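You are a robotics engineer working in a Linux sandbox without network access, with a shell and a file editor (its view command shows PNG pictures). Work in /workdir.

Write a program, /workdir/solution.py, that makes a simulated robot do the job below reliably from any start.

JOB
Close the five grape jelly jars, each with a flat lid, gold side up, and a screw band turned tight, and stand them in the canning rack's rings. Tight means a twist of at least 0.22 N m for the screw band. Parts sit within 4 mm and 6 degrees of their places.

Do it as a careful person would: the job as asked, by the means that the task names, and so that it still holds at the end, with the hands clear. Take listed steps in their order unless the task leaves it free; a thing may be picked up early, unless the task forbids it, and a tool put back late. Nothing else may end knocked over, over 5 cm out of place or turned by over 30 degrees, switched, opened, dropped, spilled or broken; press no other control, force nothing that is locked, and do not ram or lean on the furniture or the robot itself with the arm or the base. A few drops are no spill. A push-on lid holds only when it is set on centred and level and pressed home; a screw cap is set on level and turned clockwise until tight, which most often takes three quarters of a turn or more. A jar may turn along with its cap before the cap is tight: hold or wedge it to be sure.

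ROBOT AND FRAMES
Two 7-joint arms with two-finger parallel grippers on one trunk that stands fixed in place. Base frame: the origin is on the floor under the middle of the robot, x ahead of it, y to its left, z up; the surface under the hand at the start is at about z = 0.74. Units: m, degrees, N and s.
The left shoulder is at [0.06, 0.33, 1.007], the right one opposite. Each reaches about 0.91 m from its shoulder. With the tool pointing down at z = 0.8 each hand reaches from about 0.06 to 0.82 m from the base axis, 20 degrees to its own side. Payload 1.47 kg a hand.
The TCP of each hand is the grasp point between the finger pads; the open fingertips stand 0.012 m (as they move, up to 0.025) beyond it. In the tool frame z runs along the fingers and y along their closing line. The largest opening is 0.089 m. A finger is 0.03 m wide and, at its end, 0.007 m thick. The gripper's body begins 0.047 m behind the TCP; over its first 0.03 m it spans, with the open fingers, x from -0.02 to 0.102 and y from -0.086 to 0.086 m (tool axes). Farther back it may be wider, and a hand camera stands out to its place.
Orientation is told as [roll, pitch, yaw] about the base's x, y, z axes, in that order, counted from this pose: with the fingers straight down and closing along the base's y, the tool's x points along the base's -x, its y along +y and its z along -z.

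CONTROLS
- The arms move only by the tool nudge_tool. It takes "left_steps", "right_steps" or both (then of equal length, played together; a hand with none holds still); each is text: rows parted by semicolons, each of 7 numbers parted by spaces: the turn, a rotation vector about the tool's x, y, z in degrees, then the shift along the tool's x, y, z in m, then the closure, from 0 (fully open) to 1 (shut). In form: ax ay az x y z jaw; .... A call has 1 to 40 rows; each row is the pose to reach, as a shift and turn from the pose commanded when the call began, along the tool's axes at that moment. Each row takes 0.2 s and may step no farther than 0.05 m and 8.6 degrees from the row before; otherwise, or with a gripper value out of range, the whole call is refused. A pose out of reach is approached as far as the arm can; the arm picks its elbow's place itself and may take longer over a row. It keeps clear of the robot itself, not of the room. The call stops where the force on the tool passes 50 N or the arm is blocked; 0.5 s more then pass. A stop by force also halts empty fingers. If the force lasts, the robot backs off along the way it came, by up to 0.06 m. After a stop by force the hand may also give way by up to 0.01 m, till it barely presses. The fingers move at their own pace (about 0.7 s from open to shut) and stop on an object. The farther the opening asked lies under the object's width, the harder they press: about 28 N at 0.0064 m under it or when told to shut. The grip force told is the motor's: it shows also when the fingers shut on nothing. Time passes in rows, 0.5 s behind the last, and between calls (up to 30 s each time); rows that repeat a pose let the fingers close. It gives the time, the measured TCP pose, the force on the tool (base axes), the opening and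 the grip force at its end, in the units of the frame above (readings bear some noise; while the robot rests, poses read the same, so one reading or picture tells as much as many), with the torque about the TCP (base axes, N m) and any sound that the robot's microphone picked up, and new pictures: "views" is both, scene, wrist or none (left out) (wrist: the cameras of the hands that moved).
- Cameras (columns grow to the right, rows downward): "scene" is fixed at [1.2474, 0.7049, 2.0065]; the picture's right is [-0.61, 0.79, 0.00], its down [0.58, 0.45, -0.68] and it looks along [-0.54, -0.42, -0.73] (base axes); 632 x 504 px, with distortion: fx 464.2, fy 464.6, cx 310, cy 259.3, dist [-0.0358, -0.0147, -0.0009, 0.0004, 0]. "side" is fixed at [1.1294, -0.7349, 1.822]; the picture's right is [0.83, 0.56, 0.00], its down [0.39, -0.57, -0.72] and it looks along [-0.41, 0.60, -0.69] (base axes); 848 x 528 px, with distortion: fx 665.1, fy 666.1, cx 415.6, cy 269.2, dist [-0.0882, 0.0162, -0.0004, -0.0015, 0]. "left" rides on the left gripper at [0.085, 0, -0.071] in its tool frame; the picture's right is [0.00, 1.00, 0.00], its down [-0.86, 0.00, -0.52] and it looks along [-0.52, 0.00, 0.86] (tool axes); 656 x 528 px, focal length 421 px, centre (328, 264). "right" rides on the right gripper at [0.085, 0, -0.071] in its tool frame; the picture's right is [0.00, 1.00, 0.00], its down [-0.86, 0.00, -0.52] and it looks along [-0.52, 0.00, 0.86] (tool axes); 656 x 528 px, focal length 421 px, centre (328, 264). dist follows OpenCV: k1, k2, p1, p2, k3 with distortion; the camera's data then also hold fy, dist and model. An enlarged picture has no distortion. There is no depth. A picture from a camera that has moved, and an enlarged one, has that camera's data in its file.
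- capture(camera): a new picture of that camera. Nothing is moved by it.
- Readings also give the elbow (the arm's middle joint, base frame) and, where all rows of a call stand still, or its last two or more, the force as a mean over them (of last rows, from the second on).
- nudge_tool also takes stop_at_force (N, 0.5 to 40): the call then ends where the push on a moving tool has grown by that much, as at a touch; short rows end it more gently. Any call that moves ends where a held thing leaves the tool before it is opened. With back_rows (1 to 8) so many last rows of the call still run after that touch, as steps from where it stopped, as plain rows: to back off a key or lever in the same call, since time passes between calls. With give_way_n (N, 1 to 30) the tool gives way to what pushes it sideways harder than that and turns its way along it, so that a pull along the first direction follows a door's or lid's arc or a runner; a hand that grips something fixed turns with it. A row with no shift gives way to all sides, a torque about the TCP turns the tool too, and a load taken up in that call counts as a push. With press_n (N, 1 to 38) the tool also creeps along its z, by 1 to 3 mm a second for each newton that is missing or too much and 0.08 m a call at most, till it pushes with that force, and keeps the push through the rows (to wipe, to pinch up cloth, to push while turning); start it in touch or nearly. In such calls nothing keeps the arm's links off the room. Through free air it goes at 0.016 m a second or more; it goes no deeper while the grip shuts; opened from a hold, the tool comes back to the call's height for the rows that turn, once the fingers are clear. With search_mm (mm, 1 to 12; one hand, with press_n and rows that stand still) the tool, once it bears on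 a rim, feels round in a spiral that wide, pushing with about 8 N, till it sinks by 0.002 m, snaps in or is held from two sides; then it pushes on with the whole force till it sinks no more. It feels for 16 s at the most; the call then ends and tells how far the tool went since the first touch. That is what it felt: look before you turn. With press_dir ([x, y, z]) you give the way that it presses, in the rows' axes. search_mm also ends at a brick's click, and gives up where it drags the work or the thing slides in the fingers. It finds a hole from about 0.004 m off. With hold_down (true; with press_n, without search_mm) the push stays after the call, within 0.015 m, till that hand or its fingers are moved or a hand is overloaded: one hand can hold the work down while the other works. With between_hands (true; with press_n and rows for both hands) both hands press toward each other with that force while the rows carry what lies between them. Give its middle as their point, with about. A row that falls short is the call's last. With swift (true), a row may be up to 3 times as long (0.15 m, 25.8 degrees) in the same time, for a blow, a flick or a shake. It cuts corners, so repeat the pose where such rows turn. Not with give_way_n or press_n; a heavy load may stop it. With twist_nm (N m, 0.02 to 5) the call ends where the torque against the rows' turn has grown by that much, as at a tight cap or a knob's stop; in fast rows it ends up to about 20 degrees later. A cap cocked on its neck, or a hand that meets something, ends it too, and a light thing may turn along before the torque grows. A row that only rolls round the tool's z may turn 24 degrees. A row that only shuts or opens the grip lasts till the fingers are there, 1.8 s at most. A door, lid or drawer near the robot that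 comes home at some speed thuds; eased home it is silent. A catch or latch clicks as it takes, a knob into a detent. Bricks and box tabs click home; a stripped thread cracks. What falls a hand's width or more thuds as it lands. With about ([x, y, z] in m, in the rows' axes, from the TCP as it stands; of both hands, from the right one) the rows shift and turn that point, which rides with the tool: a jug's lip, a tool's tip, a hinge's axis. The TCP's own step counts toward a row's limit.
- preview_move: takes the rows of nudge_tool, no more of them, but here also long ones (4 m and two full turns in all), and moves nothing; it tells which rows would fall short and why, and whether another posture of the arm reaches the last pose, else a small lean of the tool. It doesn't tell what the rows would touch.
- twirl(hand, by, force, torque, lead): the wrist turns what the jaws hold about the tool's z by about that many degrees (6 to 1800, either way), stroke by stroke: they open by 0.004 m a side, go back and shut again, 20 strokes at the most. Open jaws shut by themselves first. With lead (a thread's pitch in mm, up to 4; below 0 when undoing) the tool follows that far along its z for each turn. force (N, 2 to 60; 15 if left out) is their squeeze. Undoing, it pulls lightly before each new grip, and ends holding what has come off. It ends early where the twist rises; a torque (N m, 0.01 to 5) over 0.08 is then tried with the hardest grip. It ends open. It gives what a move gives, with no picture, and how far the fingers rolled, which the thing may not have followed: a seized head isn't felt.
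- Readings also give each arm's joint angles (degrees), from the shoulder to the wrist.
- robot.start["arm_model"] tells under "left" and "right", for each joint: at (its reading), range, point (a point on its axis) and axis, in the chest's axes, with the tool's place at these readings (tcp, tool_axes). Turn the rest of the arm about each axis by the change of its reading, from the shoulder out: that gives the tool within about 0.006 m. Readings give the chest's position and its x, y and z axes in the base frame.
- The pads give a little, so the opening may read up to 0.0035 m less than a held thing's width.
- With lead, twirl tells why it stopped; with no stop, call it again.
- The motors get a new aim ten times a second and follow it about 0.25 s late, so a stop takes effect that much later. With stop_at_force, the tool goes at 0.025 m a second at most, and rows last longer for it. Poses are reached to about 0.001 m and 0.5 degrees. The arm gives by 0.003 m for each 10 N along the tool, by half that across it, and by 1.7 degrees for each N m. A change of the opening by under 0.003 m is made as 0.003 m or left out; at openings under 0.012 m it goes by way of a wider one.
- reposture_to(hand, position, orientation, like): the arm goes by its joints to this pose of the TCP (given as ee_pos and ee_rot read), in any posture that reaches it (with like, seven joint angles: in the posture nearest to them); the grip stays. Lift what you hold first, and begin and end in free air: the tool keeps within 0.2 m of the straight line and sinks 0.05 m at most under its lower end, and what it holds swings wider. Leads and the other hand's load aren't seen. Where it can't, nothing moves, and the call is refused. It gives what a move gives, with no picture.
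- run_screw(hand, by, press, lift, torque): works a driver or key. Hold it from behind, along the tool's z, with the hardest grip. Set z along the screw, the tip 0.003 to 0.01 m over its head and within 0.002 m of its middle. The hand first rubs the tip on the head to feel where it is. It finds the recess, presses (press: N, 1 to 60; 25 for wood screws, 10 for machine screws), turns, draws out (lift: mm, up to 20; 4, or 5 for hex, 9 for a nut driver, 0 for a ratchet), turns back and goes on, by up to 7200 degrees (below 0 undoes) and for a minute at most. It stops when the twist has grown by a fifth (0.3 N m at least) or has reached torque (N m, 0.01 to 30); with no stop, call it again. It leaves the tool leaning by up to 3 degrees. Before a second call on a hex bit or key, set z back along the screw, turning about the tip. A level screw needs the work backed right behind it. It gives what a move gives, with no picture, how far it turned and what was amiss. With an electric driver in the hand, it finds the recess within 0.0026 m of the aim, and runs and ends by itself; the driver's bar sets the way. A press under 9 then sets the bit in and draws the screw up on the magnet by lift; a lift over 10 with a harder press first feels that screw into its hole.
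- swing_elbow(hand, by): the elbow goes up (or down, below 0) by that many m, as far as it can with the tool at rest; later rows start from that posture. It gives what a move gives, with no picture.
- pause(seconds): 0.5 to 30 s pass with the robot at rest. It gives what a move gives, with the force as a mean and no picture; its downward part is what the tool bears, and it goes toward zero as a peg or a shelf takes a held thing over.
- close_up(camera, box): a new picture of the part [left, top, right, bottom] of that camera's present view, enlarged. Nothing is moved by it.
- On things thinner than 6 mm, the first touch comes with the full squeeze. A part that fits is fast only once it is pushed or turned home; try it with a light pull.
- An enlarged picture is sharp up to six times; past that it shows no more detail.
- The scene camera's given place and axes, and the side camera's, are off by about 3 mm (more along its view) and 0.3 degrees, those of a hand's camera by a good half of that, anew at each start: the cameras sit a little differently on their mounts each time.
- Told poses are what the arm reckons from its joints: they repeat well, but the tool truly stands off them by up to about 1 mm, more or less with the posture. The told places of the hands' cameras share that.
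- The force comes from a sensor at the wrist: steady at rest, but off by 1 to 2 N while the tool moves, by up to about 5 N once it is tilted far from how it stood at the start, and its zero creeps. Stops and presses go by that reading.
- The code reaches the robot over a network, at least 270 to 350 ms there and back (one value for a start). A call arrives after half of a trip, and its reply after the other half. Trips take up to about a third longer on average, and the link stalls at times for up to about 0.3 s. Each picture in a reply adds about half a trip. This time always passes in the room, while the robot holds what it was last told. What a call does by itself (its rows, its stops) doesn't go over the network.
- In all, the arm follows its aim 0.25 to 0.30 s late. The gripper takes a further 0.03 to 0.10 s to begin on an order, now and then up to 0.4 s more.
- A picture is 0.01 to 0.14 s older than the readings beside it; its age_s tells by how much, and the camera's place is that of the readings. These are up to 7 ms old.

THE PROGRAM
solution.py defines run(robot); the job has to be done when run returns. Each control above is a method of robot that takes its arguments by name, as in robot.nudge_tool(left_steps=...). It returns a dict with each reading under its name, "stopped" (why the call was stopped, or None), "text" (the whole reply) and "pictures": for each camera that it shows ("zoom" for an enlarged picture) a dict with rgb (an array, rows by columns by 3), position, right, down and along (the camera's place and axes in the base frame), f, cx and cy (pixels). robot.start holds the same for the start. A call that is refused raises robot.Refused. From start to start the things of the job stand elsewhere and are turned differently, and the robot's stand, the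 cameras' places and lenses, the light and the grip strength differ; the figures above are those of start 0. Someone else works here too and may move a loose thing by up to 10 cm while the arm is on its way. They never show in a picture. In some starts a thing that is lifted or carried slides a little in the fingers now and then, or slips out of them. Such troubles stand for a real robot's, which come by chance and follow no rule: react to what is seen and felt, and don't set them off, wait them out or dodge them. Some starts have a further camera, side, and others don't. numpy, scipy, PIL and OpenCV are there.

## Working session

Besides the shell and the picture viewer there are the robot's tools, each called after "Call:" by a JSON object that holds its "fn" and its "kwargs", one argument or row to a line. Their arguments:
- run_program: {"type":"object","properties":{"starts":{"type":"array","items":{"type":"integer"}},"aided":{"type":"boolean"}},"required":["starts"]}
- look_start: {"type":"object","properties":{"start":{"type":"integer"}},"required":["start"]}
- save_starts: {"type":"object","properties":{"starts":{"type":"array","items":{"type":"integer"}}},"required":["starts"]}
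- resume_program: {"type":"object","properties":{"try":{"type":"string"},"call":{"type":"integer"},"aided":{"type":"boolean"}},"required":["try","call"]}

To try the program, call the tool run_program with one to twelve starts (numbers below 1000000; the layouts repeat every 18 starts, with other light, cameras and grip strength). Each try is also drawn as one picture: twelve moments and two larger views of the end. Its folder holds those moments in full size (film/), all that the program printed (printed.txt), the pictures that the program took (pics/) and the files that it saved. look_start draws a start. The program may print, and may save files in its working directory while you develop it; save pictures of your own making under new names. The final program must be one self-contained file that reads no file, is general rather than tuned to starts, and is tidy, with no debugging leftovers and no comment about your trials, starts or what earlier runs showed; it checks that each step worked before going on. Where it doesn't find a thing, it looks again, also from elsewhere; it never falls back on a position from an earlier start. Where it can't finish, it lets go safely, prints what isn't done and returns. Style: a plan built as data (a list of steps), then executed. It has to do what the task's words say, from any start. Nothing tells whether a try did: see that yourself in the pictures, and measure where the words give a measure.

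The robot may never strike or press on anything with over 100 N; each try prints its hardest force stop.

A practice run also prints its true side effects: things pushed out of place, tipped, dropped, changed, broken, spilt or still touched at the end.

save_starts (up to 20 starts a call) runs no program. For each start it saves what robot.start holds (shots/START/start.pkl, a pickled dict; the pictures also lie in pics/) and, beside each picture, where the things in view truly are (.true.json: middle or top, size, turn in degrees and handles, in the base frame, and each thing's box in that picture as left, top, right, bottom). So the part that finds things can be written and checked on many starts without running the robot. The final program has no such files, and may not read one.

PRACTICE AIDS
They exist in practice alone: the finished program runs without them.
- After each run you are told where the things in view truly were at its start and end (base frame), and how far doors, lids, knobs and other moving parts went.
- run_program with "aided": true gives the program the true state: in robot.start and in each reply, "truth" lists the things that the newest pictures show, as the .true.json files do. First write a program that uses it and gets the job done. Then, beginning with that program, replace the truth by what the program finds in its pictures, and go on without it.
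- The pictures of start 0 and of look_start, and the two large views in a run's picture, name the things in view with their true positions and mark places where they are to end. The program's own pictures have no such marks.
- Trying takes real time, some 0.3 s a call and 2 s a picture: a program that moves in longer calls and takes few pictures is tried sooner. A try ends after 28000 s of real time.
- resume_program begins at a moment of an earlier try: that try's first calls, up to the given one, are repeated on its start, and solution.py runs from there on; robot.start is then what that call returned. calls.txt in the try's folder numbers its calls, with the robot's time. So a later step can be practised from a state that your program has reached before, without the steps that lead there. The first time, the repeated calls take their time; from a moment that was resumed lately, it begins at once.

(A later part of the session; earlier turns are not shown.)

Call:
{"fn": "run_program", "kwargs": {
  "starts": [1,4,6,9,13,17],
  "aided": true
}}

```text
start 1: the program ran to its end; ended at 109 s after 60 calls; force stops 0; side effects: none; picture: runs/010_start1/film.png
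truly, at the start (base frame, m): canning rack middle [0.648, 0.135, 0.771], turned -10.0 degrees; grape jelly jar middle [0.451, 0.438, 0.796], turned 6.0 degrees; flat lid middle [0.62, -0.055, 0.758], turned -90.0 degrees; grape jelly jar middle [0.482, 0.34, 0.796], turned -81.0 degrees; flat lid middle [0.62, -0.145, 0.758], turned -90.0 degrees; grape jelly jar middle [0.56, 0.42, 0.796], turned -90.0 degrees; flat lid middle [0.62, -0.235, 0.758], turned -90.0 degrees; grape jelly jar middle [0.63, 0.518, 0.796], turned -27.0 degrees; flat lid middle [0.701, -0.1, 0.758], turned -90.0 degrees; grape jelly jar middle [0.622, 0.325, 0.796], turned 69.0 degrees; flat lid middle [0.701, -0.19, 0.758], turned -90.0 degrees; screw band middle [0.458, -0.055, 0.757], turned -90.0 degrees; screw band middle [0.458, -0.145, 0.757], turned -90.0 degrees; screw band middle [0.458, -0.235, 0.757], turned -90.0 degrees; screw band middle [0.538, -0.1, 0.757], turned -90.0 degrees; screw band middle [0.538, -0.19, 0.757], turned -90.0 degrees
truly, at the end (base frame, m): canning rack middle [0.648, 0.135, 0.771], turned -10.0 degrees; grape jelly jar middle [0.451, 0.438, 0.796], turned 6.0 degrees; flat lid middle [0.62, -0.055, 0.758], turned -90.0 degrees; grape jelly jar middle [0.482, 0.34, 0.796], turned -81.0 degrees; flat lid middle [0.62, -0.145, 0.758], turned -90.0 degrees; grape jelly jar middle [0.56, 0.42, 0.796], turned -90.0 degrees; flat lid middle [0.62, -0.235, 0.758], turned -90.0 degrees; grape jelly jar middle [0.63, 0.518, 0.796], turned -27.0 degrees; flat lid middle [0.701, -0.1, 0.758], turned -90.0 degrees; grape jelly jar middle [0.622, 0.325, 0.796], turned 69.0 degrees; flat lid middle [0.701, -0.19, 0.758], turned -90.0 degrees; screw band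 middle [0.458, -0.055, 0.757], turned -90.0 degrees; screw band middle [0.458, -0.145, 0.757], turned -90.0 degrees; screw band middle [0.458, -0.235, 0.757], turned -90.0 degrees; screw band middle [0.538, -0.1, 0.757], turned -90.0 degrees; screw band middle [0.538, -0.19, 0.757], turned -90.0 degrees

start 4: the program ran to its end; ended at 103 s after 60 calls; force stops 0; side effects: none; picture: runs/010_start4/film.png
truly, at the start (base frame, m): canning rack middle [0.71, 0.136, 0.771], turned -89.0 degrees; grape jelly jar middle [0.635, 0.51, 0.796], turned 70.0 degrees; flat lid middle [0.715, -0.05, 0.758], turned -88.0 degrees; grape jelly jar middle [0.623, 0.325, 0.796], turned 36.0 degrees; flat lid middle [0.718, -0.14, 0.758], turned -88.0 degrees; grape jelly jar middle [0.66, 0.42, 0.796], turned -90.0 degrees; flat lid middle [0.721, -0.23, 0.758], turned -88.0 degrees; grape jelly jar middle [0.801, 0.509, 0.793], turned 100.0 degrees; flat lid middle [0.798, -0.093, 0.758], turned -88.0 degrees; grape jelly jar middle [0.752, 0.352, 0.796], turned 57.0 degrees; flat lid middle [0.8, -0.183, 0.758], turned -88.0 degrees; screw band middle [0.553, -0.055, 0.757], turned -88.0 degrees; screw band middle [0.556, -0.145, 0.757], turned -88.0 degrees; screw band middle [0.559, -0.235, 0.757], turned -88.0 degrees; screw band middle [0.635, -0.098, 0.757], turned -88.0 degrees; screw band middle [0.637, -0.188, 0.757], turned -88.0 degrees
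truly, at the end (base frame, m): canning rack middle [0.71, 0.136, 0.771], turned -89.0 degrees; grape jelly jar middle [0.635, 0.51, 0.796], turned 70.0 degrees; flat lid middle [0.715, -0.05, 0.758], turned -88.0 degrees; grape jelly jar middle [0.623, 0.325, 0.796], turned 36.0 degrees; flat lid middle [0.718, -0.14, 0.758], turned -88.0 degrees; grape jelly jar middle [0.66, 0.42, 0.796], turned -90.0 degrees; flat lid middle [0.721, -0.23, 0.758], turned -88.0 degrees; grape jelly jar middle [0.801, 0.509, 0.793], turned 100.0 degrees; flat lid middle [0.798, -0.093, 0.758], turned -88.0 degrees; grape jelly jar middle [0.752, 0.352, 0.796], turned 57.0 degrees; flat lid middle [0.8, -0.183, 0.758], turned -88.0 degrees; screw band middle [0.553, -0.055, 0.757], turned -88.0 degrees; screw band middle [0.556, -0.145, 0.757], turned -88.0 degrees; screw band middle [0.559, -0.235, 0.757], turned -88.0 degrees; screw band middle [0.635, -0.098, 0.757], turned -88.0 degrees; screw band middle [0.637, -0.188, 0.757], turned -88.0 degrees

start 6: the program ran to its end; ended at 108 s after 60 calls; force stops 0; side effects: none; picture: runs/010_start6/film.png
truly, at the start (base frame, m): canning rack middle [0.627, 0.188, 0.771], turned -91.0 degrees; grape jelly jar middle [0.458, 0.497, 0.796], turned -15.0 degrees; flat lid middle [0.62, -0.005, 0.758], turned -90.0 degrees; grape jelly jar middle [0.496, 0.371, 0.796], turned -111.0 degrees; flat lid middle [0.62, -0.095, 0.758], turned -90.0 degrees; grape jelly jar middle [0.56, 0.47, 0.796], turned -90.0 degrees; flat lid middle [0.62, -0.185, 0.758], turned -90.0 degrees; grape jelly jar middle [0.699, 0.574, 0.793], turned -52.0 degrees; flat lid middle [0.701, -0.05, 0.758], turned -90.0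 degrees; grape jelly jar middle [0.642, 0.379, 0.796], turned -102.0 degrees; flat lid middle [0.701, -0.14, 0.758], turned -90.0 degrees; screw band middle [0.458, -0.005, 0.757], turned -90.0 degrees; screw band middle [0.458, -0.095, 0.757], turned -90.0 degrees; screw band middle [0.458, -0.185, 0.757], turned -90.0 degrees; screw band middle [0.538, -0.05, 0.757], turned -90.0 degrees; screw band middle [0.538, -0.14, 0.757], turned -90.0 degrees
truly, at the end (base frame, m): canning rack middle [0.627, 0.188, 0.771], turned -91.0 degrees; grape jelly jar middle [0.458, 0.497, 0.796], turned -15.0 degrees; flat lid middle [0.62, -0.005, 0.758], turned -90.0 degrees; grape jelly jar middle [0.496, 0.371, 0.796], turned -111.0 degrees; flat lid middle [0.62, -0.095, 0.758], turned -90.0 degrees; grape jelly jar middle [0.56, 0.47, 0.796], turned -90.0 degrees; flat lid middle [0.62, -0.185, 0.758], turned -90.0 degrees; grape jelly jar middle [0.699, 0.574, 0.793], turned -52.0 degrees; flat lid middle [0.701, -0.05, 0.758], turned -90.0 degrees; grape jelly jar middle [0.642, 0.379, 0.796], turned -102.0 degrees; flat lid middle [0.701, -0.14, 0.758], turned -90.0 degrees; screw band middle [0.458, -0.005, 0.757], turned -90.0 degrees; screw band middle [0.458, -0.095, 0.757], turned -90.0 degrees; screw band middle [0.458, -0.185, 0.757], turned -90.0 degrees; screw band middle [0.538, -0.05, 0.757], turned -90.0 degrees; screw band middle [0.538, -0.14, 0.757], turned -90.0 degrees

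start 9: the program ran to its end; ended at 110 s after 62 calls; force stops 0; side effects: none; picture: runs/010_start9/film.png
truly, at the start (base frame, m): canning rack middle [0.716, 0.23, 0.771], turned -89.0 degrees; grape jelly jar middle [0.578, 0.616, 0.796], turned -105.0 degrees; flat lid middle [0.72, 0.045, 0.758], turned -90.0 degrees; grape jelly jar middle [0.562, 0.441, 0.796], turned 165.0 degrees; flat lid middle [0.72, -0.045, 0.758], turned -90.0 degrees; grape jelly jar middle [0.654, 0.535, 0.796], turned -91.0 degrees; flat lid middle [0.72, -0.135, 0.758], turned -90.0 degrees; grape jelly jar middle [0.872, 0.603, 0.788], turned 57.0 degrees; flat lid middle [0.801, 0.0, 0.758], turned -90.0 degrees; grape jelly jar middle [0.746, 0.513, 0.796], turned -2.0 degrees; flat lid middle [0.801, -0.09, 0.758], turned -90.0 degrees; screw band middle [0.547, 0.091, 0.755], turned 9.0 degrees; screw band middle [0.558, -0.045, 0.757], turned -90.0 degrees; screw band middle [0.558, -0.135, 0.757], turned -90.0 degrees; screw band middle [0.638, 0.0, 0.757], turned -90.0 degrees; screw band middle [0.638, -0.09, 0.757], turned -90.0 degrees
truly, at the end (base frame, m): canning rack middle [0.716, 0.23, 0.771], turned -89.0 degrees; grape jelly jar middle [0.578, 0.616, 0.796], turned -105.0 degrees; flat lid middle [0.72, 0.045, 0.758], turned -90.0 degrees; grape jelly jar middle [0.562, 0.441, 0.796], turned 165.0 degrees; flat lid middle [0.72, -0.045, 0.758], turned -90.0 degrees; grape jelly jar middle [0.654, 0.535, 0.796], turned -91.0 degrees; flat lid middle [0.72, -0.135, 0.758], turned -90.0 degrees; grape jelly jar middle [0.872, 0.603, 0.788], turned 57.0 degrees; flat lid middle [0.801, 0.0, 0.758], turned -90.0 degrees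; grape jelly jar middle [0.746, 0.513, 0.796], turned -2.0 degrees; flat lid middle [0.801, -0.09, 0.758], turned -90.0 degrees; screw band middle [0.547, 0.091, 0.755], turned 9.0 degrees; screw band middle [0.558, -0.045, 0.757], turned -90.0 degrees; screw band middle [0.558, -0.135, 0.757], turned -90.0 degrees; screw band middle [0.638, 0.0, 0.757], turned -90.0 degrees; screw band middle [0.638, -0.09, 0.757], turned -90.0 degrees

start 13: the program ran to its end; ended at 118 s after 64 calls; force stops 0; side effects: none; picture: runs/010_start13/film.png
truly, at the start (base frame, m): canning rack middle [0.733, 0.235, 0.771], turned -9.0 degrees; grape jelly jar middle [0.54, 0.62, 0.796], turned -114.0 degrees; flat lid middle [0.67, 0.045, 0.758], turned -90.0 degrees; grape jelly jar middle [0.524, 0.439, 0.796], turned 58.0 degrees; flat lid middle [0.67, -0.045, 0.758], turned -90.0 degrees; grape jelly jar middle [0.603, 0.528, 0.796], turned -100.0 degrees; flat lid middle [0.67, -0.135, 0.758], turned -90.0 degrees; grape jelly jar middle [0.727, 0.588, 0.796], turned 167.0 degrees; flat lid middle [0.751, 0.0, 0.758], turned -90.0 degrees; grape jelly jar middle [0.689, 0.462, 0.796], turned 135.0 degrees; flat lid middle [0.751, -0.09, 0.758], turned -90.0 degrees; screw band middle [0.53, 0.11, 0.753], turned 93.0 degrees; screw band middle [0.508, -0.045, 0.757], turned -90.0 degrees; screw band middle [0.517, -0.183, 0.755], turned -113.0 degrees; screw band middle [0.588, 0.0, 0.757], turned -90.0 degrees; screw band middle [0.588, -0.09, 0.757], turned -90.0 degrees
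truly, at the end (base frame, m): canning rack middle [0.733, 0.235, 0.771], turned -9.0 degrees; grape jelly jar middle [0.54, 0.62, 0.796], turned -114.0 degrees; flat lid middle [0.67, 0.045, 0.758], turned -90.0 degrees; grape jelly jar middle [0.524, 0.439, 0.796], turned 58.0 degrees; flat lid middle [0.67, -0.045, 0.758], turned -90.0 degrees; grape jelly jar middle [0.603, 0.528, 0.796], turned -100.0 degrees; flat lid middle [0.67, -0.135, 0.758], turned -90.0 degrees; grape jelly jar middle [0.727, 0.588, 0.796], turned 167.0 degrees; flat lid middle [0.751, 0.0, 0.758], turned -90.0 degrees; grape jelly jar middle [0.689, 0.462, 0.796], turned 135.0 degrees; flat lid middle [0.751, -0.09, 0.758], turned -90.0 degrees; screw band middle [0.53, 0.11, 0.753], turned 93.0 degrees; screw band middle [0.508, -0.045, 0.757], turned -90.0 degrees; screw band middle [0.517, -0.183, 0.755], turned -113.0 degrees; screw band middle [0.588, 0.0, 0.757], turned -90.0 degrees; screw band middle [0.588, -0.09, 0.757], turned -90.0 degrees

start 17: the program ran to its end; ended at 114 s after 64 calls; force stops 0; side effects: none; picture: runs/010_start17/film.png
truly, at the start (base frame, m): canning rack middle [0.624, 0.138, 0.771], turned -92.0 degrees; grape jelly jar middle [0.453, 0.437, 0.796], turned 61.0 degrees; flat lid middle [0.62, -0.055, 0.758], turned -90.0 degrees; grape jelly jar middle [0.528, 0.328, 0.796], turned 57.0 degrees; flat lid middle [0.62, -0.145, 0.758], turned -90.0 degrees; grape jelly jar middle [0.56, 0.42, 0.796], turned -90.0 degrees; flat lid middle [0.62, -0.235, 0.758], turned -90.0 degrees; grape jelly jar middle [0.703, 0.498, 0.793], turned -100.0 degrees; flat lid middle [0.701, -0.1, 0.758], turned -90.0 degrees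; grape jelly jar middle [0.653, 0.356, 0.796], turned -10.0 degrees; flat lid middle [0.701, -0.19, 0.758], turned -90.0 degrees; screw band middle [0.444, 0.002, 0.754], turned 103.0 degrees; screw band middle [0.458, -0.145, 0.757], turned -90.0 degrees; screw band middle [0.511, -0.286, 0.755], turned 70.0 degrees; screw band middle [0.538, -0.1, 0.757], turned -90.0 degrees; screw band middle [0.538, -0.19, 0.757], turned -90.0 degrees
truly, at the end (base frame, m): canning rack middle [0.624, 0.138, 0.771], turned -92.0 degrees; grape jelly jar middle [0.453, 0.437, 0.796], turned 61.0 degrees; flat lid middle [0.62, -0.055, 0.758], turned -90.0 degrees; grape jelly jar middle [0.528, 0.328, 0.796], turned 57.0 degrees; flat lid middle [0.62, -0.145, 0.758], turned -90.0 degrees; grape jelly jar middle [0.56, 0.42, 0.796], turned -90.0 degrees; flat lid middle [0.62, -0.235, 0.758], turned -90.0 degrees; grape jelly jar middle [0.703, 0.498, 0.793], turned -100.0 degrees; flat lid middle [0.701, -0.1, 0.758], turned -90.0 degrees; grape jelly jar middle [0.653, 0.356, 0.796], turned -10.0 degrees; flat lid middle [0.701, -0.19, 0.758], turned -90.0 degrees; screw band middle [0.444, 0.002, 0.754], turned 103.0 degrees; screw band middle [0.458, -0.145, 0.757], turned -90.0 degrees; screw band middle [0.511, -0.286, 0.755], turned 70.0 degrees; screw band middle [0.538, -0.1, 0.757], turned -90.0 degrees; screw band middle [0.538, -0.19, 0.757], turned -90.0 degrees
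```

```bash
cd /workdir && ls && cat tk.py
```

```text
e1.py
e2.py
e3.py
e4.py
e5.py
e6.py
geo.py
geo2.py
mont.py
pics
runs
shots
side.py
solution.py
start0
summ.py
tk.py
v
import numpy as np, time, math
from scipy.spatial.transform import Rotation as Rot
R0=np.diag([-1.,1,-1])
def rpy2R(r): return Rot.from_euler('xyz',r,degrees=True).as_matrix()@R0
def R2rpy(R): return Rot.from_matrix(R@R0).as_euler('xyz',degrees=True)
def ori(head,tilt=0.,spin=0.):
    """tool x (camera side) points along heading; tool z leans toward heading by tilt"""
    return Rot.from_euler('ZY',[head,-tilt],degrees=True).as_matrix()@np.diag([1.,-1,-1])@Rot.from_euler('z',spin,degrees=True).as_matrix()
class Arm:
    def __init__(s,start,side):
        m=start['arm_model'][side]
        s.at=np.radians(m['at']); s.rng=np.radians(m['range'])
        s.pt=np.array(m['point'])+np.array(start['chest position']); s.ax=np.array(m['axis']); s.ax/=np.linalg.norm(s.ax,axis=1)[:,None]
        s.tcp=np.array(m['tcp'])+np.array(start['chest position']); s.R=Rot.from_matrix(np.array(m['tool_axes']).T).as_matrix()
    def fk(s,q):
        R=np.eye(3);t=np.zeros(3);P=[];A=[]
        Rs=Rot.from_rotvec(s.ax*(q-s.at)[:,None]).as_matrix()
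        for i in range(7):
            P.append(R@s.pt[i]+t);A.append(R@s.ax[i])
            t=t+R@(s.pt[i]-Rs[i]@s.pt[i]);R=R@Rs[i]
        return R@s.tcp+t,R@s.R,np.array(P),np.array(A)
    def ik(s,p,R,q0,n=60):
        q=q0.copy()
        for it in range(n):
            pp,RR,P,A=s.fk(q)
            e=np.r_[p-pp,0.3*Rot.from_matrix(R@RR.T).as_rotvec()]
            J=np.r_[np.cross(A,pp-P).T,0.3*A.T]
            Ji=J.T@np.linalg.inv(J@J.T+1e-4*np.eye(6))
            z=np.zeros(7); z[2]=-0.3*q[2]; z[4]=-0.3*q[4]
            dq=Ji@e+(np.eye(7)-Ji@J)@z*(it<n-10)
            dq*=min(1,0.3/max(abs(dq).max(),1e-9))
            q=np.clip(q+dq,s.rng[:,0]+.02,s.rng[:,1]-.02)
        return q,np.linalg.norm(e)
class Rig:
    def __init__(s,robot):
        s.r=robot; s.last=dict(robot.start); s.jaw={'left':0.,'right':0.}; s.truth=robot.start.get('truth'); s.verbose=True
    def upd(s,r,h=None,tag=''):
        s.last.update({k:v for k,v in r.items() if k!='pictures'})
        if r.get('truth'): s.truth=r['truth']
        if h and s.verbose:
            ex={k:v for k,v in r.items() if not k.startswith(('left_','right_','chest','stopped in','left joints','right joints')) and k not in('text','pictures','truth','clock') and v is not None}
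            print(tag,h,'t',r.get('clock'),*[r.get(h+'_'+k) for k in('ee_pos','ee_rot','wrist_force','torque','width','grip_force','joint angles')],ex)
        return r
    def pose(s,h): return np.array(s.last[h+'_ee_pos']),rpy2R(s.last[h+'_ee_rot'])
    def rows(s,h,way,step=0.03,turn=8.):
        p0,Ra=s.pose(h); out=[]; p,R=p0,Ra; j=s.jaw[h]
        for w in way:
            p1=np.array(w[0],float) if w[0] is not None else p; R1=w[1] if w[1] is not None else R
            if len(w)>2: j=w[2]
            rv=Rot.from_matrix(R.T@R1).as_rotvec()
            n=max(1,int(np.ceil(max(np.linalg.norm(p1-p)/step,np.degrees(np.linalg.norm(rv))/turn))))
            for k in range(1,n+1):
                pk=p+(p1-p)*k/n; Rk=R@Rot.from_rotvec(rv*k/n).as_matrix()
                out.append((pk,Rk,j))
            p,R=p1,R1
        return out
    def send(s,h,rows,tag='',**kw):
        while rows:
            p0,Ra=s.pose(h)
            txt=';'.join(' '.join('%.5f'%v for v in [*Rot.from_matrix(Ra.T@R).as_rotvec(degrees=True),*(Ra.T@(p-p0)),j]) for p,R,j in rows[:40])
            s.jaw[h]=rows[:40][-1][2]
            r=s.upd(s.r.nudge_tool(**{h+'_steps':txt},**kw),h,tag); rows=rows[40:]
            if r['stopped']: break
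        return r
    def go(s,h,*way,step=0.03,turn=8.,tag='',**kw): return s.send(h,s.rows(h,way,step,turn),tag,**kw)
    def grip(s,h,w,tag='grip',**kw):
        s.jaw[h]=float(np.clip(1-w/0.089,0,1))
        return s.upd(s.r.nudge_tool(**{h+'_steps':'0 0 0 0 0 0 %.4f'%s.jaw[h]},**kw),h,tag)
    def repose(s,h,p,R,like=None):
        kw={} if like is None else {'like':[float(v) for v in like]}
        return s.upd(s.r.reposture_to(hand=h,position=[float(v) for v in p],orientation=[float(v) for v in R2rpy(R)],**kw),h,'repose')
    def things(s,name,near=None):
        t=[x for x in s.truth if name in x['name']]
        if near is not None: t.sort(key=lambda x:np.linalg.norm(np.array(x['centre'][:2])-near[:2]))
        return t
    def show(s,p,rad=0.05):
        s.upd(s.r.capture(camera='scene'))
        for x in s.truth:
            if np.linalg.norm(np.array(x['centre'][:2])-np.array(p[:2]))<rad: print('    TRUTH',x)
    def zoom(s,cam,p,size):
        c=s.r.start['pictures'][cam]
        if cam in('left','right'):
            pp,R=s.pose(cam); pos=pp+R@[0.085,0,-0.071]; ax=[R@v for v in([0,1,0],[-.856,0,-.517],[-.517,0,.856])]
        else: pos=c['position']; ax=[c['right'],c['down'],c['along']]
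        v=np.array(ax)@(np.array(p)-pos); u=c['cx']+c['f']*v[0]/v[2]; w=c['cy']+c['f']*v[1]/v[2]; r=size*c['f']/v[2]/2
        H,W=c['rgb'].shape[:2]
        return s.r.close_up(camera=cam,box=[int(max(0,u-r)),int(max(0,w-r)),int(min(W,u+r)),int(min(H,w+r))])['pictures']['zoom']
```

```bash
cd /workdir && cat e6.py && cat mont.py && ls runs && ls runs/010_start1 && cat e5.py
```

```text
import pickle
def run(robot):
    g=Rig(robot); g.verbose=False
    T=list(robot.start['truth']); out={'truth':T,'pics':[]}
    def keep(tag,pic,h,thing=None): out['pics'].append(dict(tag=tag,hand=h,pic=pic,thing=thing,pose=g.pose(h)))
    def cur(t):
        c=[x for x in g.truth if x['name']==t['name']]
        return min(c,key=lambda x:np.linalg.norm(np.array(x['centre'])-t['centre'])) if c else t
    for h,sg in(('left',1),('right',-1)):
        a=Arm(robot.start,h)
        p=np.array([0.45,0.4*sg,1.1]); R=ori(0,10)
        q,e=a.ik(p,R,np.radians([0,0,0,100,0,80,0.]))
        g.repose(h,p,R,np.degrees(q))
    def top(t): return np.array(t['centre'])+[0,0,t['size'][2]/2]
    def look(h,t,tag,d=0.06,wide=True):
        C=top(t); v=C[:2]-[0.06,0.33 if h=='left' else -0.33]; r=np.linalg.norm(v); hd=np.degrees(np.arctan2(v[1],v[0]))
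        tilt=float(np.clip((r-0.68)*260,0,50)); R=ori(hd,tilt)
        r=g.go(h,(C+[0,0,d],R),step=0.05,views='wrist' if wide else 'none')
        if wide: t=cur(t); keep(tag+'_wide',r['pictures'][h],h,t)
        keep(tag,g.zoom(h,top(t)-[0,0,0.02*('jar' in t['name'])],0.12 if 'jar' in t['name'] else 0.085),h,t)
    B=max([t for t in T if 'band' in t['name']],key=lambda t:t['centre'][1]-t['centre'][0])
    def calib(h):
        hd0=25 if h=='right' else -35
        for hd,tilt,d in((-100,0,.05),(0,0,.05),(100,0,.05),(70,-15,.14),(0,30,.08),(-70,15,.14)):
            R=ori(hd0+hd,tilt)
            g.go(h,(top(B)-d*R[:,2],R),step=0.05,turn=8.5)
            keep('cal',g.zoom(h,top(B),0.09),h,B)
    h='right'
    for y in(-0.22,0.02):
        r=g.go(h,([0.57,y,1.17],ori(0,31)),step=0.05,views='wrist'); keep('survey',r['pictures'][h],h)
    g.go(h,(top(B)+[0,0,0.15],ori(0)),step=0.05)
    calib(h)
    for t in [t for t in T if 'band' in t['name'] and t is not B][:3]+[t for t in T if 'band' in t['name'] and t['tilt']]: look(h,t,'band',wide=bool(t['tilt']))
    for k,t in enumerate([t for t in T if 'lid' in t['name']][1:4]): look(h,t,'lid',wide=k==0)
    g.go(h,([0.45,-0.4,1.05],ori(0)),step=0.05)
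    h='left'
    for y in(0.45,0.15):
        r=g.go(h,([0.57,y,1.17],ori(0,31)),step=0.05,views='wrist'); keep('survey',r['pictures'][h],h)
    r=g.go(h,([0.50,0.13,1.02],ori(0,31)),step=0.05,views='wrist'); keep('front',r['pictures'][h],h)
    g.go(h,(top(B)+[0,0,0.15],ori(0)),step=0.05)
    calib(h)
    K=[t for t in T if 'rack' in t['name']][0]
    for hd,dx in((-20,-0.04),(40,-0.08)):
        r=g.go(h,(np.r_[K['centre'][0]+dx,K['centre'][1],0.90],ori(hd,5)),step=0.05,views='wrist'); keep('rack',r['pictures'][h],h,cur(K))
    g.go(h,(g.pose(h)[0]+[0,0,0.05],None))
    for k,t in enumerate([t for t in T if 'jar' in t['name']]): look(h,t,'jar',wide=k%2==0)
    out['end']=robot.capture(camera='scene')['truth']
    pickle.dump(out,open('data.pkl','wb'))
import sys
from PIL import Image, ImageDraw
def mont(files,out,cols=3,w=656,h=528):
    rows=(len(files)+cols-1)//cols
    W=Image.new('RGB',(cols*w,rows*h))
    for j,f in enumerate(files):
        im=Image.open(f).convert('RGB'); im.thumbnail((w,h))
        ImageDraw.Draw(im).text((3,3),'/'.join(f.split('/')[-3:]),fill=(255,255,0))
        W.paste(im,(w*(j%cols),h*(j//cols)))
    W.save(out)
if __name__=='__main__':
    cols=int(sys.argv[2]); w=int(sys.argv[3])
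    mont(sys.argv[4:],sys.argv[1],cols,w,int(w*528/656))
002_start6
003_start0
004_start0
005_start0
006_start0
007_start0
008_start0
009_start0
010_start1
010_start13
010_start17
010_start4
010_start6
010_start9
calls.txt
data.pkl
film
film.png
pics
printed.txt
solution.py
def run(robot):
    g=Rig(robot); h='left'
    g.upd(robot.pause(seconds=4),h); g.jaw['right']=1
    W=np.array([0.48,0.1392,0.74])
    def tr():
        g.upd(robot.capture(camera='right'))
        print('   ',g.last['right_wrist_force'],g.last['right_ee_pos'],[(x['name'][:5],x['centre'],x['yaw'],x['tilt']) for x in g.truth if np.linalg.norm(np.array(x['centre'][:2])-W[:2])<.04])
    tr()
    hd=-20; R=ori(hd,87); d=R[:,2]
    H=W+[0,0,0.04]-0.006*d
    p,_=g.pose(h)
    for k in range(1,7):
        g.go('left',(p+(H-0.07*d-p)*k/6,R),views='wrist'); tr()
```

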